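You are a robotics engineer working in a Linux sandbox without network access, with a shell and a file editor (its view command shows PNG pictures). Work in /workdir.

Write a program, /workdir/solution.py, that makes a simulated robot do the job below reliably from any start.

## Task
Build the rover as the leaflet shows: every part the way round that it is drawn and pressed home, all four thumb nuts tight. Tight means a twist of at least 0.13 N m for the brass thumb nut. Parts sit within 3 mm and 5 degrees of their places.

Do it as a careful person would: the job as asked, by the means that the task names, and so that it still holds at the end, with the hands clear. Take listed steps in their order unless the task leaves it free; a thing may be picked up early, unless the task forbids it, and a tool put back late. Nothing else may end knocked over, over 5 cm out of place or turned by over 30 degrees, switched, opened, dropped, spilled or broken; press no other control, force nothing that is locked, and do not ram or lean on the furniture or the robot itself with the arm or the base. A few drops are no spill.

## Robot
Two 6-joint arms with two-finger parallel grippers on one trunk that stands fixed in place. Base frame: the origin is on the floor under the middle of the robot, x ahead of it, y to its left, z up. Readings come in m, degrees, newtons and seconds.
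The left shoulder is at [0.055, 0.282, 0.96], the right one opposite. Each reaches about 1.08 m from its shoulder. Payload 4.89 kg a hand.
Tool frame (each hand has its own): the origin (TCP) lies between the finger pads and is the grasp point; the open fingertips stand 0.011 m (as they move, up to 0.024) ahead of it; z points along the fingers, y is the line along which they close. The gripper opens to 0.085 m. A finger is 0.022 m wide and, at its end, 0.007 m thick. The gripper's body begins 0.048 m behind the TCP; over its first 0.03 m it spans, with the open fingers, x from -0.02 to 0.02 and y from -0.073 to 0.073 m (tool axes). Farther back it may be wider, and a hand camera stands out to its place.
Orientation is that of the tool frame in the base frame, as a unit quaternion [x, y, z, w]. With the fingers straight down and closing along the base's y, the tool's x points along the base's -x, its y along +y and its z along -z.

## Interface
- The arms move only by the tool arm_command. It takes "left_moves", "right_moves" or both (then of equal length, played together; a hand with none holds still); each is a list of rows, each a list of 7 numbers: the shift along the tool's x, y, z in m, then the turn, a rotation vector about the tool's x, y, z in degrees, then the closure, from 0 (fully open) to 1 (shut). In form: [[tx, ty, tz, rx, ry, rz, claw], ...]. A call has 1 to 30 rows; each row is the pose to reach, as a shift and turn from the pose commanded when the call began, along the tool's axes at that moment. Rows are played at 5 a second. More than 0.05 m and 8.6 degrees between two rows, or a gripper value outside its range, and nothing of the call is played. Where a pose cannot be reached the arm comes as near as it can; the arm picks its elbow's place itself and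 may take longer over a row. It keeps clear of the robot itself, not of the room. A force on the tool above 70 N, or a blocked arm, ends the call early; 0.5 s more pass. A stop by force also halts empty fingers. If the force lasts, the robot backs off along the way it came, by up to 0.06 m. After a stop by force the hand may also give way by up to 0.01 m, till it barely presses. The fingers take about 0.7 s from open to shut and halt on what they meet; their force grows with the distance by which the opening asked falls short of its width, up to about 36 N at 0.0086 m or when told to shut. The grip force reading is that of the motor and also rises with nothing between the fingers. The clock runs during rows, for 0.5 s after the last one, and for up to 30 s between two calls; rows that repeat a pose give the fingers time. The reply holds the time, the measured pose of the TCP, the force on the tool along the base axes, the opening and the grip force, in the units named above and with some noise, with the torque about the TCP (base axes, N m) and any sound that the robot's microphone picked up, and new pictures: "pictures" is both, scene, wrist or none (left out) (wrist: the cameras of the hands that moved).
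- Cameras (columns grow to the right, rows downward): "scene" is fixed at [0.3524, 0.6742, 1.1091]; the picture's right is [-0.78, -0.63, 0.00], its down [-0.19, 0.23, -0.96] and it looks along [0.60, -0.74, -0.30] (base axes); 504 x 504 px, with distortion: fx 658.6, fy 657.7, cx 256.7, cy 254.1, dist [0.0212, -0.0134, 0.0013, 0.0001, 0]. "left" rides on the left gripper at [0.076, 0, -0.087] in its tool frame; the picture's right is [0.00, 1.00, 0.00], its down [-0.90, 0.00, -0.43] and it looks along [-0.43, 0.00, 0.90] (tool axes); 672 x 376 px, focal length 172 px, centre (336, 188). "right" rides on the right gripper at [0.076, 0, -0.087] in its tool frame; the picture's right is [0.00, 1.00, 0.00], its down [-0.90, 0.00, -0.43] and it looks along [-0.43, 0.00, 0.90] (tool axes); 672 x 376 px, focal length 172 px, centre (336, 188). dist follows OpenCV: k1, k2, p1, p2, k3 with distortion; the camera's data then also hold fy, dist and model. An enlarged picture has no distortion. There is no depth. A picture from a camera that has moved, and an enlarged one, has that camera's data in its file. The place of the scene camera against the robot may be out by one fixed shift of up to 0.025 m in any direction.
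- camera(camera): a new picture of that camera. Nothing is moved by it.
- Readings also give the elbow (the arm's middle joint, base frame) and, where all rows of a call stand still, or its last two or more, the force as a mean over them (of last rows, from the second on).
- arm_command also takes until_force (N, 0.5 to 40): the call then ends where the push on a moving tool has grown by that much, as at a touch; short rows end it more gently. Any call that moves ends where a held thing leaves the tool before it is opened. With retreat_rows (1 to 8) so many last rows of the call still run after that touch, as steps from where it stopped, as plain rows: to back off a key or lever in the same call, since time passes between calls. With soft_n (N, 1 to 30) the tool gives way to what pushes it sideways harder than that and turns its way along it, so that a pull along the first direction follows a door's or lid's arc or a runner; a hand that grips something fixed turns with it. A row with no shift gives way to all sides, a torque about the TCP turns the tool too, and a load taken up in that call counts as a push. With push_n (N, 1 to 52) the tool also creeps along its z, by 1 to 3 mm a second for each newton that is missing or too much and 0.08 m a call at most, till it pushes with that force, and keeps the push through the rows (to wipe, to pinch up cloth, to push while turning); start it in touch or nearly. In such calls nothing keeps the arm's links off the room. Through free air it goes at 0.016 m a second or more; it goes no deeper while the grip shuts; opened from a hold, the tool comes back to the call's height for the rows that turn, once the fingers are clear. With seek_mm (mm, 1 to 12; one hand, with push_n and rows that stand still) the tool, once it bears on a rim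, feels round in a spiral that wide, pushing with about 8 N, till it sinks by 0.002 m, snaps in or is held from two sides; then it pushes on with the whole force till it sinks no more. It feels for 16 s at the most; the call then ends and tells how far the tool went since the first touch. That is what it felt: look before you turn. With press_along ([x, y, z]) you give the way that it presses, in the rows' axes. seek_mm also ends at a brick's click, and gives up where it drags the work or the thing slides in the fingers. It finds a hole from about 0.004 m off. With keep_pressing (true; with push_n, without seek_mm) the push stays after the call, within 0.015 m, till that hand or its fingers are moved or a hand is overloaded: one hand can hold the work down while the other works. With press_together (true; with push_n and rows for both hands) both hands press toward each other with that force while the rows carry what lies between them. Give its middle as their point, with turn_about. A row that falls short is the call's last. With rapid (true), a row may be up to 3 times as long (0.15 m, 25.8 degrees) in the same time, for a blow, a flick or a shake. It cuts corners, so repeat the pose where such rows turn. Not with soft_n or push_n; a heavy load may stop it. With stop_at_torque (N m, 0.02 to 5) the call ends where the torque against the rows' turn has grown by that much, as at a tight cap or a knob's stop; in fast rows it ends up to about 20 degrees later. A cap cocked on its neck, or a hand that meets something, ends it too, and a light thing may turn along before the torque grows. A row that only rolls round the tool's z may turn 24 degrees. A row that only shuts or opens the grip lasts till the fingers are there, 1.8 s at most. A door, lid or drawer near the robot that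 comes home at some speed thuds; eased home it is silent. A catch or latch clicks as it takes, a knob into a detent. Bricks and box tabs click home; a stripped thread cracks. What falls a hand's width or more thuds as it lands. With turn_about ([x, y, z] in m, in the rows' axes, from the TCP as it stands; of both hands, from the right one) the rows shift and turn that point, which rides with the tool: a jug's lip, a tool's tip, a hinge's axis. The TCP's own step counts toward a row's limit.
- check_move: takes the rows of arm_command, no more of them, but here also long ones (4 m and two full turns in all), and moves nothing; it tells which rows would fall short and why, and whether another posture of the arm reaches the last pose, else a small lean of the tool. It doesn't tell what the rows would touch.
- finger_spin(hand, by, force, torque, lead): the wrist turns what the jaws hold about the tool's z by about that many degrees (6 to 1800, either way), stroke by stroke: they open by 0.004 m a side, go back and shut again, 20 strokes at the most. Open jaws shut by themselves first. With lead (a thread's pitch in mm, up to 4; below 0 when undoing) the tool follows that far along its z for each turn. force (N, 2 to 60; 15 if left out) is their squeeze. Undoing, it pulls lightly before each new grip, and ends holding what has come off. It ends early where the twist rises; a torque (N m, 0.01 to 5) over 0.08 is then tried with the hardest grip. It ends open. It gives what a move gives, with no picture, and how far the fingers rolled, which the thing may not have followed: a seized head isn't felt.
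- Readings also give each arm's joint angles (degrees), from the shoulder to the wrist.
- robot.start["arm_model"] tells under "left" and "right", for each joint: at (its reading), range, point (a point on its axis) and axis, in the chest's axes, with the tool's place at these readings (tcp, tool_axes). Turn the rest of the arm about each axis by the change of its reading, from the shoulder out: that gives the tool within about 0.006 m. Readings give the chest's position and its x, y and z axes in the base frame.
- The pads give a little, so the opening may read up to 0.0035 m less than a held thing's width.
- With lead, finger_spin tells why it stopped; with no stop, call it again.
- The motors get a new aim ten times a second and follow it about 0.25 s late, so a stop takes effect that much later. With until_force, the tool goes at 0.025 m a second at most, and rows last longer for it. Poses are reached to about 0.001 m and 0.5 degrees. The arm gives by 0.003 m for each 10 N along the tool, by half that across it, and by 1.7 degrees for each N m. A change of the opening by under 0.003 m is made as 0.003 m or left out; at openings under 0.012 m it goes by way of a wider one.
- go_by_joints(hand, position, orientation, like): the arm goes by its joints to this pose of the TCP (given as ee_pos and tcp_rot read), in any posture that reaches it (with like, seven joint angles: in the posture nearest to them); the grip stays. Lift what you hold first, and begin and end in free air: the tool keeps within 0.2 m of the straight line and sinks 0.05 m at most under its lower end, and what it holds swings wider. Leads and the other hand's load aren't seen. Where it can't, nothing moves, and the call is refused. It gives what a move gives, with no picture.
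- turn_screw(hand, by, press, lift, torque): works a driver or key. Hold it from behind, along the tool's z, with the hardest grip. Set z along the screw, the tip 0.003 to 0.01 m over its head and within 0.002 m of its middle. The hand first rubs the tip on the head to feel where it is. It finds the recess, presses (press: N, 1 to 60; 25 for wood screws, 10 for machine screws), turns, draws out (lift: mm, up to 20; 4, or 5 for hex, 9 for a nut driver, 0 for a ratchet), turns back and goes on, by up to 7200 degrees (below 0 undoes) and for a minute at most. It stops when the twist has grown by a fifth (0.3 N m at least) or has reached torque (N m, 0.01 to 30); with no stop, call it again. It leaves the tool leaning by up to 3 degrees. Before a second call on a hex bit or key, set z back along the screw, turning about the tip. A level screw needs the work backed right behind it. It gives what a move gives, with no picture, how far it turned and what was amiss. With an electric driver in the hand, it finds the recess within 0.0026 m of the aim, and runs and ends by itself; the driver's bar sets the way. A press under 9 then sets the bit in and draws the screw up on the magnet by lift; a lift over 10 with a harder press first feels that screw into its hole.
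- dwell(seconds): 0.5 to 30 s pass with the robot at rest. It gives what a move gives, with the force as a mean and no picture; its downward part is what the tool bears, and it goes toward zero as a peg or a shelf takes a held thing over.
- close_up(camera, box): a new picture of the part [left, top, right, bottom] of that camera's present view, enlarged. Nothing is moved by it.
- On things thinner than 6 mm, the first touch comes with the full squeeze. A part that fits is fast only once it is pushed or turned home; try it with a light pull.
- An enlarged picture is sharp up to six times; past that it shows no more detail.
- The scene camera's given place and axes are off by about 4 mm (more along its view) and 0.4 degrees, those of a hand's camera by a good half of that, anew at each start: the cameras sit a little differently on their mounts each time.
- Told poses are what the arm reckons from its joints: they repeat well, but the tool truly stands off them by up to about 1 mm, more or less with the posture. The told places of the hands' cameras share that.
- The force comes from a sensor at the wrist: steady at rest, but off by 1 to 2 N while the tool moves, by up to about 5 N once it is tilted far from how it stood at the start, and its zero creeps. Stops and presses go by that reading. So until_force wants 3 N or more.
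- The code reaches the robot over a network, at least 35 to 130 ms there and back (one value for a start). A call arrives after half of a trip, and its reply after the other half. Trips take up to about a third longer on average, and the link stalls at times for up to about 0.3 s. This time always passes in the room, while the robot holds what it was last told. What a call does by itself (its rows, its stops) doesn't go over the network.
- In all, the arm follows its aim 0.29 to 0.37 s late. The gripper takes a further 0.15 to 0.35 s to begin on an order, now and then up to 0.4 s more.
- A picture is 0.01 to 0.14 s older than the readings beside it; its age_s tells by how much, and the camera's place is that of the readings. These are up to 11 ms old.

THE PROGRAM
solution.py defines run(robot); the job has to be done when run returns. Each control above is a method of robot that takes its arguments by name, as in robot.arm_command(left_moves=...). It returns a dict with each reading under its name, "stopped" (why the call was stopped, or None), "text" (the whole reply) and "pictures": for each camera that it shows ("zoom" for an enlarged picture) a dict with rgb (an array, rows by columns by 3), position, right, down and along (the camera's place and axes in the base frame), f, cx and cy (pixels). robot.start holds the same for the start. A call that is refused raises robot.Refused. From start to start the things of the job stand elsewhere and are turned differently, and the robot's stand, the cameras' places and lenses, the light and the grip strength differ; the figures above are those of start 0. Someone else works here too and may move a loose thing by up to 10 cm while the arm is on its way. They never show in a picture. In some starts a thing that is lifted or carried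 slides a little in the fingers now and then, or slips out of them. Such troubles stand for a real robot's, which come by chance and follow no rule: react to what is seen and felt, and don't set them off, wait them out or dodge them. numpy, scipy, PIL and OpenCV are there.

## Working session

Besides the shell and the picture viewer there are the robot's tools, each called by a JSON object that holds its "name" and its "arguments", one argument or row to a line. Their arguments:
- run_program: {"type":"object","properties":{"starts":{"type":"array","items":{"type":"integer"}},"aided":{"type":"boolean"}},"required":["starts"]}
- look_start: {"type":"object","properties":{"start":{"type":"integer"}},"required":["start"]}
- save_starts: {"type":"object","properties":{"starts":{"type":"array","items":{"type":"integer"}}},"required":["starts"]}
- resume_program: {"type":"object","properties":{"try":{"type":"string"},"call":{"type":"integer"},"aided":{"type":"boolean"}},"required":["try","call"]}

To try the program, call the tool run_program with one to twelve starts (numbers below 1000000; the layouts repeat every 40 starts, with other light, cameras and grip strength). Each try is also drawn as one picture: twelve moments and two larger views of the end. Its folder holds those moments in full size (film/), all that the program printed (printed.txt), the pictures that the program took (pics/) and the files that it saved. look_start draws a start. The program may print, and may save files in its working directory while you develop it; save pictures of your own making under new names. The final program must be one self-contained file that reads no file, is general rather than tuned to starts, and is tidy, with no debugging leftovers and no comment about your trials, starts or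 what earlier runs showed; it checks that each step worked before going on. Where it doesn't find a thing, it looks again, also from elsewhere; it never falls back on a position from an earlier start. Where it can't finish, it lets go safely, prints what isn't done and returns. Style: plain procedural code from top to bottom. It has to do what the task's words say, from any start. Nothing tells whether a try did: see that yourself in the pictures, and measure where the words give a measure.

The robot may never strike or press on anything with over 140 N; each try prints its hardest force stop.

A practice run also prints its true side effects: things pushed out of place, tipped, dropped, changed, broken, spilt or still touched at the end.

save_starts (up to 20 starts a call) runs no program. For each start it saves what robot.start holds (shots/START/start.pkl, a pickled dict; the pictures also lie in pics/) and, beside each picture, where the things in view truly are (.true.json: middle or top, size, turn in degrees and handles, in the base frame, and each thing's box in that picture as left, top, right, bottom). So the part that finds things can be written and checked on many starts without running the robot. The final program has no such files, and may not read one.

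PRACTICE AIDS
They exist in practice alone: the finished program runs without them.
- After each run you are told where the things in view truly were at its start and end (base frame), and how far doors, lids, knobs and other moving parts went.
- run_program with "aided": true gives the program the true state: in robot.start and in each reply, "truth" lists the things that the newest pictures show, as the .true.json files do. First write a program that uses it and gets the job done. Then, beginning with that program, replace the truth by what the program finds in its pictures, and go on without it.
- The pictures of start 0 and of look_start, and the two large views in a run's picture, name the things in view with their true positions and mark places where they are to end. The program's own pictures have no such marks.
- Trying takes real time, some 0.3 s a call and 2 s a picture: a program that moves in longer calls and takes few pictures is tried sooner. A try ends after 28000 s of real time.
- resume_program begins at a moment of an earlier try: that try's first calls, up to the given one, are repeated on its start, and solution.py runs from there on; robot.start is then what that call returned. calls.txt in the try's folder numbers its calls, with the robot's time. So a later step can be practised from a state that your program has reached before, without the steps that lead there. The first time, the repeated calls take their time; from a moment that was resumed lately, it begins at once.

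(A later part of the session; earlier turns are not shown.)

```bash
cd /workdir; for r in runs/04[01]_*; do echo $r; sed -n '/MARK battery/,/MARK bumper/p' $r/log.txt | grep -E "holding|pushed|went in|snap" | cut -c1-190 | head -6; done
```

```text
runs/040_start160
 231 c131 went in [0.39 0.58 0.6 ] [-0.8, -0.6, 3.7]
 244 c138 holding [0.9 0.2 6.8] [ 0.   0.7 -0.1]
 253 c142   >  {'left_moves': 10, 'push_n': 42} F[-9.7, 3.7, 40.9] T[0.23, 0.3, 0.07] o0.0 heard: snap
 253 c142 pushed [0.6 0.1 0.5] [-0.3  0.  -0.4] [-9.2  4.4 40.9] [-2.8 -0.8 23.3]
 253 c142 pushed [0.6 0.1 0.5] [-0.3  0.  -0.4] [-9.2  4.4 40.9] [-2.8 -0.8 23.3]
 253 c142 pushed [0.6 0.1 0.5] [-0.3  0.  -0.4] [-9.2  4.4 40.9] [-2.8 -0.8 23.3]
runs/040_start187
 165 c102 went in [0.2  0.76 0.73] [-1.0, -0.4, 1.9]
 178 c109 holding [-0.2 -0.4  3.4] [-0.2 -0.9 -0.6]
 186 c113   >  {'right_moves': 10, 'push_n': 42} F[-12.6, -6.6, 42.0] T[-0.13, 0.42, -0.01] o0.0 heard: snap
 186 c113 pushed [ 0.4  0.2 -0.9] [-0.3 -0.1 -0.3] [-12.   -7.1  41.6] [ 1.8 -0.8 24.3]
 186 c113 pushed [ 0.4  0.2 -0.9] [-0.3 -0.1 -0.3] [-12.   -7.1  41.6] [ 1.8 -0.8 24.3]
 186 c113 pushed [ 0.4  0.2 -0.9] [-0.3 -0.1 -0.3] [-12.   -7.1  41.6] [ 1.8 -0.8 24.3]
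runs/040_start41
 231 c136 went in [-0.62 -0.51 -0.28] [-0.6, 1.6, -0.3]
 245 c143 holding [-0.2 -0.2  6.1] [ 0.2  0.6 -0.2]
 252 c147   >  {'left_moves': 10, 'push_n': 42} F[-11.0, 4.2, 42.2] T[0.17, 0.36, 0.01] o0.0 heard: snap
 252 c147 pushed [-0.2 -0.4 -0.5] [ 0.1  0.2 -0.3] [-10.8   4.5  42. ] [-2.8 -0.3 22.9]
 252 c147 pushed [-0.2 -0.4 -0.5] [ 0.1  0.2 -0.3] [-10.8   4.5  42. ] [-2.8 -0.3 22.9]
 252 c147 pushed [-0.2 -0.4 -0.5] [ 0.1  0.2 -0.3] [-10.8   4.5  42. ] [-2.8 -0.3 22.9]
runs/040_start76
 192 c116 went in [-0.42  0.06  1.48] [0.0, -0.3, 4.1]
 206 c123 holding [-0.2 -0.7  4.8] [-0.3 -0.6 -0.7]
 216 c127   >  {'right_moves': 10, 'push_n': 42} F[-13.6, -4.1, 42.1] T[-0.12, 0.36, 0.03] o0.0 heard: snap
 216 c127 pushed [-0.1  0.2 -0.1] [ 0.2 -0.4  0.1] [-13.3  -4.   41.6] [-0.6 -0.1 22.6]
 216 c127 pushed [-0.1  0.2 -0.1] [ 0.2 -0.4  0.1] [-13.3  -4.   41.6] [-0.6 -0.1 22.6]
 216 c127 pushed [-0.1  0.2 -0.1] [ 0.2 -0.4  0.1] [-13.3  -4.   41.6] [-0.6 -0.1 22.6]
runs/041_start43
 195 c143 went in [-0.18 -0.25  0.76] [-0.5, -0.2, 3.1]
 207 c150 holding [0.7 0.4 5.2] [ 0.1 -0.7 -0.6]
 216 c154   >  {'right_moves': 10, 'push_n': 42} F[-10.7, -5.2, 42.3] T[-0.19, 0.34, 0.02] o0.0 heard: snap
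 216 c154 pushed [0.2 0.5 0. ] [ 0.  -0.4 -0.3] [-10.4  -5.2  42.1] [-2.7 -1.9 22.5]
 216 c154 pushed [0.2 0.5 0. ] [ 0.  -0.4 -0.3] [-10.4  -5.2  42.1] [-2.7 -1.9 22.5]
 216 c154 pushed [0.2 0.5 0. ] [ 0.  -0.4 -0.3] [-10.4  -5.2  42.1] [-2.7 -1.9 22.5]
runs/041_start49
 192 c125 went in [0.57 0.1  0.54] [-0.8, 1.7, 3.5]
 205 c132 holding [ 0.4 -0.6  6.1] [-0.1  0.7 -0.1]
 213 c136   >  {'left_moves': 10, 'push_n': 42} F[-10.5, 3.5, 41.7] T[0.13, 0.44, 0.01] o0.0 heard: snap
 213 c136 pushed [ 0.9 -0.  -0.1] [ 0.1  0.1 -0.4] [-10.5   3.1  41. ] [-4.3 -3.2 22.4]
 213 c136 pushed [ 0.9 -0.  -0.1] [ 0.1  0.1 -0.4] [-10.5   3.1  41. ] [-4.3 -3.2 22.4]
 213 c136 pushed [ 0.9 -0.  -0.1] [ 0.1  0.1 -0.4] [-10.5   3.1  41. ] [-4.3 -3.2 22.4]
runs/041_start51
 211 c148 went in [-0.14  1.18  1.1 ] [-1.2, 1.6, 4.2]
 222 c154 holding [-0.  -0.4  5.3] [-0.1  0.8 -0.1]
 230 c158 pushed [ 0.7 -0.7  5.3] [-0.5  0.2  0.3] [-10.7   2.9  43.2] [-1.5 -0.9 23.8]
 232 c159 pushed [ 0.5 -0.6  5.4] [-0.4 -0.  -0.6] [ 1.  -0.2 42.6] [-2.  -1.2 23.9]
 235 c160 pushed [ 0.7 -0.7  5.3] [-0.4 -0.1 -0.2] [-1.8  0.4 43.3] [-1.9 -0.8 23.8]
 254 c168 holding [ 0.  -1.2  6.4] [0.2 0.4 0. ]
runs/041_start53
 175 c118 went in [0.26 0.4  0.55] [-0.4, -0.3, 2.0]
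 188 c125 holding [0.6 0.4 4.7] [-0.3 -0.2 -0.3]
 196 c129   >  {'right_moves': 10, 'push_n': 42} F[-10.3, -5.1, 41.4] T[-0.26, 0.35, 0.0] o0.0 heard: snap
 196 c129 pushed [ 0.5 -0.1  0.6] [ 0.2  0.1 -0.3] [-10.2  -5.1  41.5] [-1.  -0.4 22.9]
 196 c129 pushed [ 0.5 -0.1  0.6] [ 0.2  0.1 -0.3] [-10.2  -5.1  41.5] [-1.  -0.4 22.9]
 196 c129 pushed [ 0.5 -0.1  0.6] [ 0.2  0.1 -0.3] [-10.2  -5.1  41.5] [-1.  -0.4 22.9]
runs/041_start59
 224 c134 went in [-0.07  0.31  1.38] [-1.0, 0.0, 4.4]
 237 c141 holding [-0.1  0.2  4.9] [ 0.2 -0.3 -0.5]
 246 c145   >  {'right_moves': 10, 'push_n': 42} F[-13.9, -4.4, 43.3] T[-0.16, 0.39, -0.01] o0.0 heard: snap
 246 c145 pushed [0.1 0.3 0.2] [-0.2  0.3  0.2] [-13.7  -4.5  43.3] [-3.2 -0.3 23.3]
 246 c145 pushed [0.1 0.3 0.2] [-0.2  0.3  0.2] [-13.7  -4.5  43.3] [-3.2 -0.3 23.3]
 246 c145 pushed [0.1 0.3 0.2] [-0.2  0.3  0.2] [-13.7  -4.5  43.3] [-3.2 -0.3 23.3]
runs/041_start63
 152 c103 went in [-0.46 -0.08  0.48] [-0.6, -0.6, 2.0]
 164 c110 holding [-0.1  0.3  4.9] [ 0.1 -0.6 -0.4]
 172 c114   >  {'right_moves': 10, 'push_n': 42} F[-9.9, -6.0, 41.5] T[-0.18, 0.31, -0.01] o0.0 heard: snap
 172 c114 pushed [-0.4 -0.5  0.7] [-0.2  0.  -0.6] [-9.2 -6.5 41.4] [-6.2 -2.2 24.7]
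 172 c114 pushed [-0.4 -0.5  0.7] [-0.2  0.  -0.6] [-9.2 -6.5 41.4] [-6.2 -2.2 24.7]
 172 c114 pushed [-0.4 -0.5  0.7] [-0.2  0.  -0.6] [-9.2 -6.5 41.4] [-6.2 -2.2 24.7]
runs/041_start64
 186 c122 went in [ 0.3  -0.91  0.03] [-0.2, 0.4, 0.7]
 197 c128 holding [ 0.3 -0.1  6.6] [-0.   0.5  0.1]
 205 c132   >  {'left_moves': 10, 'push_n': 42} F[-9.7, 5.8, 43.1] T[0.13, 0.41, 0.0] o0.0 heard: snap
 205 c132 pushed [ 0.3 -0.5  1.4] [-0.4  0.1 -0.5] [-9.3  5.4 43.4] [-4.4  0.2 23.8]
 205 c132 pushed [ 0.3 -0.5  1.4] [-0.4  0.1 -0.5] [-9.3  5.4 43.4] [-4.4  0.2 23.8]
 205 c132 pushed [ 0.3 -0.5  1.4] [-0.4  0.1 -0.5] [-9.3  5.4 43.4] [-4.4  0.2 23.8]
runs/041_start79
```

```bash
cd /workdir; cat dev/kv.py; grep -n "def bumper" -A14 src/c_parts.py; ls runs/041_start51 runs/041_start51/film; sed -n 1,50p runs/041_start51/log.txt | cut -c1-200
```

```text
from core import *
def kept(run):
    out=[]
    with open(glob.glob(f'/workdir/runs/{run}*')[0]+'/keep.pkl' if not run.endswith('/') else f'/workdir/runs/{run}keep.pkl','rb') as f:
        while True:
            try: out.append(pickle.load(f))
            except EOFError: return out
def setup(k):
    CORRECTION.update(k['corr']); THINGS[:]=k['things']; HELD.update(k['held'])
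    SHAPES['chassis']=chassis_shape()+[s for kk,t in k['built'] for s in moved(SHAPES[kk],t)]; corners_of.cache_clear()
    return [{**p,'rgb':cv2.imdecode(p['jpg'],1).astype(np.float32),'blockers':[(gripper_shape(p['open']),p['camera']@inv(MOUNT))]} for p in k['pictures']]
def show(ks,cols=3,scale=0.66,edges=True):
    ims=[]
    for k in ks:
        for p in setup(k):
            im=draw(p,[(SHAPES[k['kind']],k['pose'])] if edges and k['pose'] is not None else []).copy(); cv2.putText(im,'%s %s c%d'%(k['tag'],k['kind'],k['call']),(5,20),0,0.7,(255,0,255),2); ims.append(im)
    mont(ims,'/workdir/tmp/a.png',cols,scale)
if __name__=='__main__':
    K=kept(sys.argv[1]+'/'); a,b=int(sys.argv[2]),int(sys.argv[3]); tags=sys.argv[4].split(',') if len(sys.argv)>4 else None
    show([k for k in K if a<=k['call']<=b and (not tags or k['tag'] in tags)])
runs/041_start51:
calls.txt
film
film.png
keep.pkl
log.txt
pics
printed.txt
solution.py
state_131.pkl
state_141.pkl
state_194.pkl
state_203.pkl
state_216.pkl
state_226.pkl
state_239.pkl
state_248.pkl
state_266.pkl
state_276.pkl
state_294.pkl
state_304.pkl
state_314.pkl
state_323.pkl
state_333.pkl
state_342.pkl
state_352.pkl
state_361.pkl
state_371.pkl
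state_380.pkl
state_389.pkl
state_398.pkl
state_43.pkl
state_434.pkl
state_443.pkl
state_480.pkl
state_489.pkl
state_526.pkl
state_535.pkl
state_571.pkl
state_580.pkl
state_591.pkl
state_614.pkl
state_636.pkl
state_645.pkl
state_658.pkl
state_74.pkl
state_83.pkl
state_88.pkl

runs/041_start51/film:
00_0s.png
01_63s.png
02_105s.png
03_142s.png
04_208s.png
05_292s.png
06_409s.png
07_569s.png
08_795s.png
09_934s.png
10_1093s.png
11_1231s.png
  12 c9 calibrated left [ 0.2 -0.1 -3.1] [0.  0.  0.1] [819.5  87.  740. ] [133.8   0.    0. ] [0.6  0.62 0.57]
  24 c16 calibrated right [-0.4  0.4  5. ] [ 0.1 -0.2 -0.1] [820.2  86.5 740. ] [133.9   0.    0. ] [0.48 0.52 0.5 ]
  32 c43 rover in stock [819.5  85.2 740. ] [133.7   0.    0. ] [0.56 0.56]
  32 c43 stock tan 43 lea 34 whi 35 cha 47 dec 48 whe 60 whe 44 red 54 blu 46 bat 57 boa 27 bum 46 sen 55 lam 29 nut 47 nut 43 nut 43 nut 43 spa 43 spa 43 spa 42 spa 38 | doubtful
  32 c43 === MARK get_bearings cpu 31 real 145
  67 c48 examine chassis [819.5  85.2 740. ] [133.7   0.    0. ] -> [819.4  87.  740. ] [133.8  -0.    0. ] [0.59]
  67 c48 site [3.45 3.46 3.49] [736.1  32.  740. ] [-0.  0.  0.] 7.293818581914337 32.0
  76 c52 examine sensor [663.4  52.2 746.7] [-108.7  -89.6  -43. ] -> [663.6  50.7 748.2] [-65.9 -90.    0. ] [0.58]
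  76 c52 clear away sensor [ 858.7 -142.2  753.2] [-60. -90.   0.]
  83 c55 pick sensor right width 44.8 58.8 last look [ 0.6 -0.1  0.1] [-0.  0.  0.] 0.55
  85 c56   >  {'right_moves': 8, 'until_force': 6} F[-0.2, 0.1, 1.2] T[-0.01, -0.03, 0.01] o58.5 
  88 c57 gripped [ 0.2  0.  -0.3] [0.2 0.3 0.1] 44.9
  93 c60 hold sensor [0.2 0.1 0.2] [0.1 0.1 0.6] 0.47 slid [-0.1  0.2  0.8] [0.1 0.1 0.2] 0.48
  96 c61   >  {'right_moves': 9, 'until_force': 8} F[-0.1, -0.1, 3.2] T[0.04, 0.09, 0.02] o44.9 
  96 c61 put down [ 1.2 -0.2 -0.3] [-0.  0.  0.]
 105 c66 pick chassis left width 32.0 37.0 last look [ 0.1 -0.4 -0.4] [-0.  0.  0.] 0.64
 108 c67   >  {'left_moves': 8, 'until_force': 6} F[0.6, 1.4, 0.0] T[-0.2, 0.11, 0.01] o36.4 
 109 c68 gripped [0.8 0.7 0.1] [ 0.4 -0.3 -0.1] 32.0
 114 c71 hold chassis [-0.2 -0.  -0. ] [ 0.2 -0.3 -0.1] 0.58 slid [-0.2 -0.  -0.1] [ 0.2 -0.3 -0.1] 0.58
 117 c72   >  {'left_moves': 9, 'until_force': 8} F[0.3, 1.4, 0.3] T[-0.27, 0.24, -0.03] o32.0 
 117 c72 put down [-0.5 -0.3 -0.3] [-0.  0.  0.]
 121 c74 === MARK place_chassis cpu 39 real 261
 126 c78 examine battery [816.9 352.4 747.7] [-12.5  -3.3   0.2] -> [816.8 353.8 744.8] [-12.2   0.    0. ] [0.63]
 126 c78 plan left 4.1 0 tilts [0, 0] [-0.   0.  30.4] [-90.   0. 180.]
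 131 c80 pick battery left width 26 40 last look [-0.3  0.5 -0.2] [-0.  0.  0.] 0.72
 134 c81   >  {'left_moves': 8, 'until_force': 6} F[0.8, 0.6, -0.1] T[-0.09, 0.14, 0.02] o39.6 
 135 c82 gripped [-0.6  0.   0.9] [-0.1  0.   0.2] 26.0
 137 c83 === MARK held cpu 40 real 282
 142 c85 hold battery [ 0.5 -0.2 -0.2] [-0.  -0.   0.3] 0.71 slid [ 0.7 -0.2 -0.5] [-0.  -0.   0.9] 0.71
 142 c86 rover [735.5  31.4 739.9] [-0.2 -0.2 -0. ] 0.64
 144 c87   >  {'left_moves': 4} F[0.5, 1.6, -0.9] T[-0.24, 0.08, 0.01] o0.0 stopped in row 4: the held thing left the tool
 146 c88   > dwell {'seconds': 1} 
 146 c88 TROUBLE the battery slipped in the fingers
 146 c88 === MARK trouble cpu 41 real 295
 152 c115 rover in stock [736.4  32.5 740. ] [-0.1 -0.  -0. ] [0.39 0.4 ]
 152 c115 stock tan 43 lea 34 whi 35 cha 100 dec 48 whe 62 whe 44 red 44 blu 43 bum 52 lam 31 nut 51 nut 48 nut 47 nut 47 spa 41 spa 40 spa 43 sen 42 bat 34 boa 29 | doubtful spa 33 spa 32
 169 c120 examine spacer [637.8 280.5 757. ] [ 7.  -0.9  0.7] -> [636.9 280.8 753. ] [-3.8 -0.  -0. ] [0.43 0.44 0.44]
 174 c124 in seat? battery [0.1 0.  0.1] [-0.1  0.3 -0.8] 0.63
 174 c124 easiest left 0.9166666666666666 1.7242846951182849
 177 c126 rover [735.6  31.6 739.8] [-0.2 -0.1 -0.1] 0.61
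 179 c127   >  {'left_moves': 7, 'until_force': 8} F[0.0, 1.0, -0.7] T[-0.14, 0.02, 0.03] o0.0 
 182 c128   >  {'left_moves': 10, 'push_n': 42} F[-10.1, 4.7, 41.4] T[-0.02, 0.27, 0.01] o0.0 
 182 c128 pushed [ 0.5 -0.2  0.2] [-0.1 -0.3 -0.4] [-10.7   3.7  41.9] [-0.1  0.3  1.3]
 182 c128 pushed [ 0.5 -0.2  0.2] [-0.1 -0.3 -0.4] [-10.7   3.7  41.9] [-0.1  0.3  1.3]
 182 c128 pushed [ 0.5 -0.2  0.2] [-0.1 -0.3 -0.4] [-10.7   3.7  41.9] [-0.1  0.3  1.3]
 183 c130 rover [736.1  31.6 739.6] [-0.2 -0.  -0.1] 0.61
 183 c131 seated [-0.4  0.4 -0. ] [-0.   0.4 -0.8] 0.73 []
 183 c131 === MARK battery cpu 53 real 376
 192 c136 examine bumper [ 819.5 -149.9  760.7] [-72.4  78.4 -20.6] -> [ 814.5 -134.4  751.7] [87.5 -0.   0. ] [0.46 0.5 ]
 192 c136 plan right 2.8 0 tilts [0, 0] [-0.   0.  28.4] [ -0.   0. 180.]
```

```bash
cd /workdir; cat src/c_parts.py; cat src/e_finding.py
```

```text
# ---------------------------------------------------------------- the kit
# Each part is described as it sits in the rover: y forward, z up.

TABLE = 0.74
POSTS = [(-37, -76), (37, -76), (-37, 42), (37, 42)]
RIM = np.array([0.1083, 0.1383])  # from a tray's middle to the middle of its rims


def chassis_shape():
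    solids = [plate("black", 107.7, 175.7, (14, 17), 10), block("steel", 24, (-49, -43), (17, 17.3))]
    solids += frame("black", (0, -26), (27.2, 49.2), 2.4, (17, 23))
    solids += frame("black", (0, 76), (40.5, 8.5), 2.4, (17, 24))
    for x, colour in ((41, "red"), (-41, "blue")):
        solids += frame("black", (x, -26), (19.5, 66.5), 2.4, (17, 23))
        solids.append(block(colour, (x - 8.5, x + 8.5), (-57, -39), (17, 17.3)))
    for post in POSTS:
        solids.append(rod("black", [(17, 4.8), (44, 4.8)], at=post, facets=10))
        solids.append(rod("steel", [(44, 4.9), (52.3, 4.9), (53, 3.4)], at=post, facets=10))
    return solids


def battery_shape():
    def section(y, inset):
        rim = [(12 - inset, 8.5 - inset), (13 - inset, 7.5 - inset)]
        return [[a * x, y, 8.5 + b * z] for x, z in rim for a in (-1, 1) for b in (-1, 1)]

    return [
        hull("orange", section(-12.6, 0) + section(23, 0) + section(24, 1)),
        hull("black", section(-12.6, 0) + section(-20, 0) + section(-21, 1)),
        rod("steel", [(-24, 7.8), (-21, 7.8)], 1, (6.2, 8.5), 8),
        rod("steel", [(-24, 5.2), (-21, 5.2)], 1, (-6.2, 8.5), 8),
    ]


def motor_shape(colour, side):
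    return [
        block("yellow", 19, (-9, 33), (0, 22.5), 1),
        block("yellow", 19, (-33, -9), (0, 3), 0.5),
        rod("steel", [(-24, 18.6), (-9, 18.6)], 1, (0, 12)),
        rod(colour, [(-33, 16), (-31.5, 18.6), (-24, 18.6)], 1, (0, 12)),
        rod("black", [(side * 9.5, 5.6), (side * 9.55, 5.6)], 0, (20, 11), 12),
    ]


def wheel_shape():
    """About the z axis, the axle pointing down."""
    return [
        rod("black", [(-10, 52.3), (-7.8, 56), (7.8, 56), (10, 52.3)], facets=32),
        rod("yellow", [(-10.1, 42), (10.1, 42)], facets=24),
        rod("yellow", [(-15, 9.2), (-10.1, 9.2)], facets=12),
        rod("steel", [(-26, 3.4), (-25.2, 5), (-15, 5)], facets=12),
    ]


def deck_shape():
    solids = [block("teal", 96, 160, (0, 3))]
    solids += [rod("", [(-0.05, 6), (3.05, 6)], at=(x, y + 8), facets=12) for x, y in POSTS]
    solids += frame("black", (0, -6), (12.6, 40.6), 3, (3, 14)) + frame("black", (0, 70), (14.6, 8.6), 2.2, (3, 11))
    return solids + [rod("black", [(3, 14.6), (10, 14.6)], at=(0, -64)), rod("", [(9, 8.4), (10.05, 8.4)], at=(0, -64))]


def board_shape():
    return [
        plate("red", 42.2, 58, (0, 1.6), 1.5),
        block("black", 12, 40, (-10, 0)),
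        block("steel", 12, (-30, -16), (1.6, 11.6), 0.3),
        block("black", 12.5, (0, 12), (1.6, 2.5)),
        block("black", (18.2, 20.6), (-20, 26), (1.6, 10.2)),
        block("black", (-20.6, -18.2), (-20, 26), (1.6, 10.2)),
    ]


def sensor_shape():
    solids = [block("black", 14, 8, (-7, 0), 0.4), block("black", 20.4, 13, (0, 3.8), 0.3)]
    solids.append(block("blue", 44.8, (-5.3, -3.9), (3.8, 24)))
    for x in (-13, 13):
        solids += [rod("steel", [(-3.9, 16), (8.2, 16)], 1, (x, 14)), rod("black", [(8, 12), (8.25, 12)], 1, (x, 14))]
    return solids


def tray_shape(colour):
    return [block(colour, 213, 273, (0, 5))] + frame(colour, (0, 0), (213, 273), 3.7, (0, 10))


def white_tray_shape():
    pegs = [rod("black", [(5, 4), (15, 4)], at=(x, -11), facets=8) for x in (-80, -30, 20, 70)]
    return tray_shape("white") + pegs + [block("black", (x - 3, x + 3), (34, 126), (5, 17)) for x in (-45, 45)]


def tan_tray_shape():
    solids = tray_shape("tan") + [rod("black", [(5, 14.6), (12, 14.6)], at=(30, 105))]
    solids += frame("black", (-50, 105), (14.6, 8.6), 2.2, (5, 13)) + frame("black", (-45, 5), (40.8, 8.8), 2.5, (5, 12))
    return solids + frame("black", (68, -50), (12.8, 40.8), 2.8, (5, 16.5))


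SHAPES = {
    "chassis": chassis_shape(),
    "bumper": [block("red", 84, 15, (0, 12), 1.3), block("red", 40, 8, (-6, 0), 0.3)],
    "battery": battery_shape(),
    "red motor": motor_shape("red", 1),
    "blue motor": motor_shape("blue", -1),
    "wheel": wheel_shape(),
    "spacer": [rod("white", [(-14, 12.9), (14, 12.9)]), rod("black", [(-14.05, 5.7), (14.05, 5.7)], facets=12)],
    "deck": deck_shape(),
    "nut": [
        rod("brass", [(3, 19.7), (11, 19.7)]),
        rod("brass", [(0, 13), (3, 13)]),
        rod("", [(-0.05, 6.5), (11.05, 5.4)], facets=12),
    ],
    "board": board_shape(),
    "lamp": [
        rod("black", [(-6.2, 6.4), (-5.5, 7.8), (0, 7.8)], facets=12),
        rod("black", [(0, 17.8), (5, 17.8)]),
        rod("amber", [(5, 17), (16, 16.6), (20.6, 12.1)]),
    ],
    "sensor": sensor_shape(),
    "white tray": white_tray_shape(),
    "tan tray": tan_tray_shape(),
    "leaflet": [hull("white", [[x, y, z] for x, z in ((0, 0), (160, 300), (170, 0)) for y in (-209, 209)])],
}


# ---------------------------------------------------------------- the gripper


def fingertip(opening):
    """How far the fingertips stand ahead of the TCP at an opening (both in mm)."""
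    return np.sqrt(57.5**2 - (opening / 2 - 5.7) ** 2) - 33.6


def closure(opening):
    """The claw value that gives an opening in mm."""
    return float(np.interp(opening, [0, 13.2, 25.2, 43.2, 60, 85.2], [1, 0.85, 0.7, 0.5, 0.3, 0]))


@functools.cache
def gripper_shape(opening):
    """The two pads first, then the links, the body and the camera, in the tool's frame."""
    a, t = opening / 2, fingertip(opening)
    knee = np.array([0.62 * a + 9.7, 0.62 * t - 57])
    links = [
        (7.5, [(a + 7, t - 6), (a + 11.5, t - 7), (a + 13.5, t - 13), (a + 13.5, t - 50), (a + 7, t - 50)]),
        (13.5, [(a + 1.5, t - 42), (a + 8, t - 38), (a + 28, t - 44), (a + 32, t - 51), (a + 26, t - 58), (a + 3, t - 52)]),
        (13.5, [(a + 2, t - 46), (a + 14, t - 46), (19, -78), (8, -78)]),
        (17.8, [knee + [-6.5, 3], knee + [6.5, 3], (7, -84), (20, -84)]),
        (11, [(a + 20, t - 52), (a + 32, t - 50), (0.4 * a + 59, t - 96), (0.4 * a + 52, t - 103), (28, -92), (28, -76)]),
    ]
    pad = [(7.5, t), (10, t - 1), (11, t - 3.5), (11, t - 37.5)]
    solids = [hull("black", [[b * x, s * y, z] for x, z in pad for b in (-1, 1) for y in (a, a + 7.3)]) for s in (-1, 1)]
    solids += [hull("black", [[b * x, s * y, z] for y, z in side for b in (-1, 1)]) for x, side in links for s in (-1, 1)]
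    return solids + [
        hull("black", [[b * 17, s * y, z] for y, z in ((18, -48), (40, -76), (38, -100)) for b in (-1, 1) for s in (-1, 1)]),
        rod("black", [(-96, 66), (-101, 76), (-190, 78)], facets=12),
        block("black", (-54, -30), 33, (-119, -81)),
        hull("black", [[x, y, z] for x, z in ((36, -115), (36, -127), (75, -100), (75, -111)) for y in (-7, 7)]),
        hull("black", [[x, y, z] for x, z in ((65, -92), (86, -81), (99, -104), (77, -116)) for y in (-16, 16)]),
    ]


# ---------------------------------------------------------------- finding things

# What to look for: per kind its key colour, middle and radius (mm) of the patch of that colour, the axes that may point up.
LOOKS = {
    "tan tray": ("tan", (0, 0, 5), 110, [Z]),
    "white tray": ("white", (0, 0, 5), 110, [Z]),
    "chassis": ("black", (0, 0, 17), 60, [Z]),
    "deck": ("teal", (0, 0, 3), 55, [Z]),
    "wheel": ("black", (0, 0, 0), 16, [Y, -Z, unit([0, 0.6, 1])]),
    "red motor": ("yellow", (0, 12, 14), 12, [Z, X, -X, -Z]),
    "blue motor": ("yellow", (0, 12, 14), 12, [Z, X, -X, -Z]),
    "battery": ("orange", (0, 6, 10), 14, [Z, X, -X]),
    "board": ("red", (0, 0, 1), 22, [Z, -Z, unit([0.65, 0, 1]), unit([-0.65, 0, 1])]),
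    "bumper": ("red", (0, 0, 5), 14, [Z, Y, -Z, unit([0, 1, 0.8])]),
    "sensor": ("blue", (0, -5, 14), 12, [-Y, unit([0, -1, -0.7]), unit([0, -1, 0.5]), Y, Z]),
    "lamp": ("amber", (0, 0, 12), 8, [Y, Z]),
    "nut": ("brass", (0, 0, 7), 9, [Z, -Z, unit([0, 0.55, 1])]),
}
ROUND = ("wheel", "spacer", "nut", "lamp")
COUNT = {kind: {"wheel": 2, "spacer": 4, "nut": 4}.get(kind, 1) for kind in SHAPES}
LEVEL = ("tan tray", "white tray", "chassis", "leaflet")
SURE = {kind: 0.1 if kind in LEVEL else {"board": 0.18, "spacer": 0.3, "nut": 0.28}.get(kind, 0.25) for kind in SHAPES}
FREE, FLAT = (20, 20, 20, 30, 30, 30), (20, 20, 0.001, 0.001, 0.001, 30)


@functools.cache
def corners_of(kind):
    points = np.vstack([solid["corners"] for solid in SHAPES[kind]])
    return points[ConvexHull(points).vertices]


def middle_of(kind):
    return (corners_of(kind).min(0) + corners_of(kind).max(0)) / 2


def centre(thing):
    return apply(thing["pose"], middle_of(thing["kind"]))


def size_of(kind):
    return norm(corners_of(kind) - middle_of(kind)).max()


def foot(kind, pose):
    return apply(pose, corners_of(kind))[:, 2].min()


def trays_among(things):
    return [thing for thing in things if "tray" in thing["kind"]]


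def beyond_rim(things, point):
    """How far a point is outside the middle line of a tray's rim; below zero within a tray."""
    return min([1.0] + [(abs(apply(inv(tray["pose"]), point)[:2]) - RIM).max() for tray in trays_among(things)])


def floor_at(things, point):
    """The height of the table, or of the floor of the tray that lies at a point."""
    return TABLE + 0.005 * (beyond_rim(things, point) < 1.7 * MM)


def along_sight(picture, point, height):
    """The point at a height that the picture shows in the same place."""
    eye = lens(picture)[:3, 3]
    return eye + (point - eye) * (height - eye[2]) / (point[2] - eye[2])


def level_grid(middle, half, cell):
    """Points of a level grid, indexed [x, y]."""
    counts = np.round(np.broadcast_to(half, 2) / cell)
    x, y = np.meshgrid(*(np.arange(-n, n + 1) * cell for n in counts), indexing="ij")
    return middle + np.stack([x, y, 0 * x], -1)


def tints_at(picture, points):
    """The picture's tints where it shows these points, and whether it does."""
    spots = pixels(picture, apply(inv(lens(picture)), points))
    return tint(sample(picture["rgb"], spots)), inside(picture, spots)


def balance(picture):
    """Log gains for red, green and blue that give the table top its own tint."""
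    tints, shown = tints_at(picture, level_grid([0.8, 0, TABLE], (0.2, 0.6), 0.005))
    tints = tints[shown & (tints[..., 2] > 4.5)][:, :2]
    bluish = tints[:, 1] - tints[:, 0]
    usual = np.median(tints[bluish > np.median(bluish)], 0)
    for _ in range(5):
        usual = np.median(tints[norm(tints - usual) < 0.05], 0)
    return 1.1 * np.insert(TABLE_TINT - usual, 1, 0).astype(np.float32)


def balanced(rgb, gains):
    """The picture with the gains applied, but less so where it is nearly white."""
    return rgb * np.exp(gains * np.clip((255 - rgb.mean(-1, keepdims=True)) / 50, 0, 1))


def patches(picture, colour, radius, area):
    """Points where the picture shows a patch of a colour of about that radius, within an area (middle, half size)."""
    cell = max(radius / 8, MM)
    grid = level_grid(area[0], area[1], cell)
    tints, shown = tints_at(picture, grid)
    like = (likeness(tints, colour) * shown).astype(np.float32)
    blur = [cv2.GaussianBlur(like, (0, 0), k * radius / cell) for k in (0.6, 1.8)]
    stands_out = blur[0] - blur[1]
    peak = (stands_out == ndimage.maximum_filter(stands_out, int(2 * radius / cell) + 1)) & (stands_out > 0.12)
    return grid[peak]


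def rings(picture, area, known, rise):
    """Scores and poses of spacers that stand so high over the floor, told by their tops: a bright ring round a dark hole."""
    grid = level_grid([*area[0][:2], TABLE + 0.0305 + rise], area[1], 0.7 * MM)
    tints, shown = tints_at(picture, grid)
    light = cv2.GaussianBlur(tints[..., 2], (0, 0), 1)
    around = [np.roll(light, (round(6.7 * np.cos(a)), round(6.7 * np.sin(a))), (0, 1)) for a in np.arange(12) * np.pi / 6]
    depth = (np.min(around, 0) - light) * shown * (np.min(around, 0) > 4.9)
    peak = (depth == ndimage.maximum_filter(depth, 9)) & (depth > 0.3)
    tops = [along_sight(picture, top, floor_at(known, top) + 0.028 + rise) for top in grid[peak]]
    return [(score, shift(*top - 0.014 * Z)) for score, top in zip(depth[peak], tops)]


def bars(picture, area, known, rise):
    """The same for lying spacers: a bright bar with shade all round it, which shows on the white tray too."""
    grid = level_grid([*area[0][:2], TABLE + 0.009 + rise], area[1], MM)
    tints, shown = tints_at(picture, grid)
    light, depths = cv2.GaussianBlur(tints[..., 2], (0, 0), 0.5), []
    boxes = [box for a in (-1, 1) for b in (-1, 1) for box in ((15 * a, 2.5 * b, 3, 0.7), (7 * a, 8 * b, 1, 2.5))]
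    for yaw in range(0, 180, 10):
        window = apply(turn(Z, -yaw), level_grid(np.zeros(3), 19, 1))[..., :2]
        bar, *rim = (cv2.erode(light, np.uint8((abs(window - box[:2]) <= box[2:]).all(-1))) for box in [(0, 0, 9, 2.5), *boxes])
        depths.append((bar - np.max(rim, 0)) * (bar > 4.9))
    depth, yaws = np.max(depths, 0) * shown * (likeness(tints, "white") > 0.3), 10 * np.argmax(depths, 0)
    peak = (depth == ndimage.maximum_filter(depth, 15)) & (depth > 0.04)
    middles = [along_sight(picture, middle, floor_at(known, middle) + 0.0065 + rise) for middle in grid[peak]]
    return [(score, shift(*middle) @ turn(Z, yaw) @ turn(Y, 90)) for score, middle, yaw in zip(depth[peak], middles, yaws[peak])]


def stereo(kind, picture, point, pictures):
    """The point on a picture's line of sight at which all pictures show a kind's colour best."""
    colour, _, radius, _ = LOOKS[kind]
    points = np.array([along_sight(picture, point, TABLE + height) for height in np.arange(0.005, 0.09, 0.002)])
    patch = level_grid(np.zeros(3), radius * MM, radius * MM / 3).reshape(-1, 3)
    return points[sum(likeness(tints_at(other, points[:, None] + patch)[0], colour).mean(1) for other in pictures).argmax()]


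def all_ways_up(kind):
    heights, around = np.linspace(-1, 1, 50), 2.4 * np.arange(50)
    ups = np.stack([np.sqrt(1 - heights**2) * np.cos(around), np.sqrt(1 - heights**2) * np.sin(around), heights], 1)
    return [turn(X, tilt)[2, :3] for tilt in range(0, 181, 15)] if kind in ROUND else ups


def match(kind, picture, point, floor=None):
    """The poses near a point whose colours suit the picture best, each with its score; on a floor, or else any way up."""
    key, ups = LOOKS[kind][1], LOOKS[kind][3] if floor else all_ways_up(kind)
    solids = SHAPES[kind]
    eye, cell, slack = lens(picture)[:3, 3], max(size_of(kind) / 13, 0.9 * MM), 5
    grid = level_grid(point, 17 * cell, cell)
    tints, shown = tints_at(picture, level_grid(point, (17 + slack) * cell, cell / 2))
    names = sorted({solid["colour"] for solid in solids} - {"", "steel"})
    like = np.stack([np.where(shown, likeness(tints, name), 0.3) for name in names], -1).astype(np.float32)
    like = np.atleast_3d(cv2.GaussianBlur(like, (3, 3), 1))[::2, ::2]
    labels = np.array([solid["colour"] for solid in solids] + ["-"])
    found = []
    for up in ups:
        rest = swing(up, Z)
        height = point[2] - apply(rest, key)[2] * MM
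        if floor:
            height = TABLE if kind in LEVEL else floor + 0.01 * (kind == "deck") - foot(kind, rest)
        scored = []
        yaws = range(-120, -50, 10) if "tray" in kind else range(0, 360, 10)
        for yaw in [0] if kind in ROUND and abs(up[2]) == 1 else yaws:
            pose = turn(Z, yaw) @ rest
            lever = apply(pose, np.array(key) * MM)
            pose = placed(pose, along_sight(picture, point, height + lever[2]) - lever)
            rays = unit(grid - eye).reshape(-1, 3) @ pose[:3, :3]
            seen = labels[cast(solids, apply(inv(pose), eye), rays)[1]].reshape(grid.shape[:2])
            masks = np.stack([seen == name for name in names], -1)
            areas = masks.sum((0, 1))
            rim = np.atleast_3d(cv2.dilate(masks.astype(np.uint8), np.ones((5, 5)))) * ~masks
            weights = (masks / (areas + 1e-9) - 0.7 * rim / (rim.sum((0, 1)) + 1e-9)) * np.sqrt(areas) / np.sqrt(areas).sum()
            scores = cv2.matchTemplate(like, weights.astype(np.float32), cv2.TM_CCORR)
            offset = (np.array(np.unravel_index(scores.argmax(), scores.shape)) - slack) * cell
            scored.append((scores.max(), shift(*offset) @ pose))
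        found.append(max(scored, key=lambda entry: entry[0]))
    return found


def agreement(solids, pose, pictures):
    """How well the pictures bear out solids at a pose: the share of their outline with a fitting edge and colours."""
    total, count, seen = 0.0, 8.0, {}
    for picture in pictures:
        edges = edges_in(picture, solids, pose, 4)
        if len(edges["spots"]) < 5:
            continue
        slack = max(1.0, 0.5 * MM * picture["f"] / np.median(edges["points"][:, 2]))
        offsets, worth = profiles(picture, edges, int(2 * slack))
        good = (worth * np.exp(-0.5 * (offsets / slack) ** 2)).max(1)
        sides = tint(sample(picture["rgb"], edges["spots"][:, None] + (slack + 2) * edges["normals"][:, None] * [[-1], [1]]))
        for index in set(edges["colour"].ravel()) - {NOTHING, COLOURS.index("steel")}:
            here = edges["colour"] == index
            like = np.sqrt(likeness(sides, COLOURS[index]))
            good *= np.where(here, 0.4 + 0.6 * like, 1).prod(1)
            if here.sum() > 8 and (index != BLACK or len(solids) < 5):
                seen[index] = max(seen.get(index, 0), like[here].mean())
        weight = np.where(edges["colour"][:, 0] == edges["colour"][:, 1], 0.3, 1.0)
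        total, count = total + good @ weight, count + weight.sum()
    return total / count * min(1.0, 0.4 + 1.5 * min(seen.values(), default=1))


def showing(pictures, point):
    """The pictures that show a point, of the one hand that sees it best."""
    shown = [p for p in pictures if inside(p, pixels(p, apply(inv(lens(p)), point)), 10)]
    views = [[p for p in shown if p["hand"] == hand] for hand in HANDS]
    return max(views, key=lambda some: sum(norm(lens(p)[:3, 3] - point) ** -3 for p in some))


def settle_on(kind, pose, pictures, known=()):
    """A thing, fitted to the pictures from a guessed pose, with a score for how well they bear it out."""
    pictures = showing(pictures, pose[:3, 3])
    wide = min(size_of(kind) / MM / 7, 12)
    pose = fit(SHAPES[kind], pose, pictures, (wide + 0.5,), FLAT)
    pose = fit(SHAPES[kind], pose, pictures, (wide + 0.5, wide / 2 + 1, 1.5, 1), FLAT if kind in LEVEL else FREE)
    sunk = max(0.0, floor_at(known, pose[:3, 3]) - 2 * MM - foot(kind, pose)) * (kind not in LEVEL + ("deck",))
    return {"kind": kind, "pose": pose, "score": agreement(SHAPES[kind], pose, pictures) - 20 * sunk}


def relief(nut, pictures):
    """How uneven the upper face of a nut looks at least: it is plain but for the collar."""
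    radii, around = np.linspace(4, 8.3, 16), np.radians(np.arange(0, 360, 12))[:, None]
    face = np.stack(np.broadcast_arrays(radii * np.cos(around), radii * np.sin(around), 11 if nut[2, 2] > 0 else 3), -1)
    light = np.array([tints_at(picture, apply(nut, face * MM))[0][..., 2] for picture in pictures])
    return np.percentile(np.ptp(light - ndimage.gaussian_filter1d(light, 3, mode="nearest"), axis=2), 80, axis=1).min()


def right_way_round(thing, pictures, known):
    """The thing, or the same turned end for end if the pictures bear that out better."""
    kind, pose = thing["kind"], thing["pose"]
    reverse = shift(0, 0, 14 * MM) @ turn(X, 180) if kind == "nut" else shift(*2 * middle_of(kind)[:2]) @ turn(Z, 180)
    other = settle_on(kind, pose @ reverse, pictures, known)
    if kind == "nut" and abs(pose[2, 2]) > 0.7:
        note("relief %.2f" % relief(pose, pictures))  #D
        return thing if (relief(pose, pictures) > 0.1) == (pose[2, 2] < 0) else other
    return max(thing, other, key=lambda one: one["score"])


def explained(things, picture, point, colour):
    """Whether a known thing accounts for a patch of colour at a point."""
    eye = lens(picture)[:3, 3]
    for thing in things:
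        solids, back = SHAPES[thing["kind"]], inv(thing["pose"])
        which = cast(solids, apply(back, eye), unit(point - eye)[None] @ back[:3, :3].T)[1][0]
        if which >= 0 and "tray" not in thing["kind"] and (thing["kind"] == "leaflet" or solids[which]["colour"] == colour):
            return True
    return False


def overlap(a, b):
    """Whether the middle of one of two things lies within the box of the other, or right over that of its like."""
    for one, other in ((a, b), (b, a)):
        point, box = apply(inv(other["pose"]) @ one["pose"], middle_of(one["kind"])), corners_of(other["kind"])
        if not {a["kind"], b["kind"]} & {"deck", *LEVEL} and (point > box.min(0)).all() and (point < box.max(0)).all():
            return True
    return a["kind"] == b["kind"] and norm((centre(a) - centre(b))[:2]) < 6 * MM


def sightings(kind, picture, pictures, area, known, tumbled):
    """Scores and rough poses for what one of the pictures shows of a kind of thing."""
    if kind == "spacer":
        rises = (0, 0.015, 0.03, 0.05) if tumbled else (0,)
        return [guess for rise in rises for finder in (rings, bars) for guess in finder(picture, area, known, rise)]
    colour, _, radius, _ = LOOKS[kind]
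    points = [point for point in patches(picture, colour, radius * MM, area) if not explained(known, picture, point, colour)]
    places = [(stereo(kind, picture, point, pictures), None) if tumbled else (point, floor_at(known, point)) for point in points]
    return [guess for place in places for guess in match(kind, picture, *place) if guess[0] > 0.2]


def guesses_for(kind, pictures, area, known, tumbled):
    """Rough poses for a kind of thing, the most promising first."""
    guesses = [guess for picture in pictures for guess in sightings(kind, picture, pictures, area, known, tumbled)]
    if COUNT[kind] > 1 or tumbled:
        reach, spread = ((5, 3), FREE) if tumbled else ((2,), FLAT)
        guesses = sorted(guesses, key=lambda guess: -guess[0])[: 60 if tumbled else None]
        guesses = [(0, fit(SHAPES[kind], pose, showing(pictures, pose[:3, 3]), reach, spread)) for _, pose in guesses]
        guesses = [(agreement(SHAPES[kind], pose, showing(pictures, pose[:3, 3])), pose) for _, pose in guesses]
    return [pose for _, pose in sorted(guesses, key=lambda guess: -guess[0])]


def candidates(kind, pictures, area, known, wanted, tumbled=False):
    """What may be things of a kind within an area, apart from the known things; the best borne out come first."""
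    tried = []
    for pose in guesses_for(kind, pictures, area, known, tumbled):
        alike = (norm((pose - old)[:3, 3]) < 0.3 * size_of(kind) and angle(pose[2, :3], old[2, :3]) < 10 for old in tried)
        if len(tried) < 6 + 5 * wanted and not any(alike):
            tried.append(pose)
    found = []
    for thing in sorted((settle_on(kind, pose, pictures, known) for pose in tried), key=lambda thing: -thing["score"]):
        if not any(overlap(thing, other) for other in known + found):
            found.append(thing)
    return found


def discover(kind, pictures, area, known, tumbled=False):
    """A list with the one thing of a kind that the pictures show best, or an empty one."""
    return [thing for thing in candidates(kind, pictures, area, known, 1, tumbled)[:1] if thing["score"] > SURE[kind]]


def find_leaflet(tray, pictures):
    """The leaflet stands behind the tan tray and to its left."""
    guesses = [shift(*tray[:3, 3]) @ shift(x, y) @ turn(Z, yaw) for x in (0.18, 0.21) for y in (0.22, 0.26, 0.3) for yaw in (-5, 5)]
    return max((settle_on("leaflet", pose, pictures) for pose in guesses), key=lambda thing: thing["score"])


def calibrate(hand, thing, pictures):
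    """Fits a level thing and the place of a hand's camera on its mount together."""
    spread = np.r_[FLAT, [2] * 3, [0.25] * 3] * np.tile(np.repeat([MM, np.radians(1)], 3), 2)
    for reach in (8, 6, 4, 3, 2, 1.5, 1):
        axes = shift(*thing["pose"][:3, 3])
        terms = []
        for picture in pictures:
            term = edge_term(picture, SHAPES[thing["kind"]], thing["pose"], reach * MM)
            if term:
                terms.append({**term, "slopes": np.hstack([term["slopes"] @ carried(inv(lens(picture)) @ axes), -term["slopes"]])})
        off = np.r_[np.zeros(6), CORRECTION[hand][:3, 3], np.radians(rotvec(CORRECTION[hand]))]
        step = best_step(terms, np.diag(1 / spread**2), -off)
        thing["pose"] = axes @ nudge(step[:6]) @ inv(axes) @ thing["pose"]
        CORRECTION[hand] = CORRECTION[hand] @ nudge(step[6:])
```

```bash
cd /workdir/dev; python kv.py 041_start51 132 194 examine,pick,hold,seated; ls ../runs/041_start51/pics | head -3
```

```text
000_left.json
000_left.png
000_right.json
```

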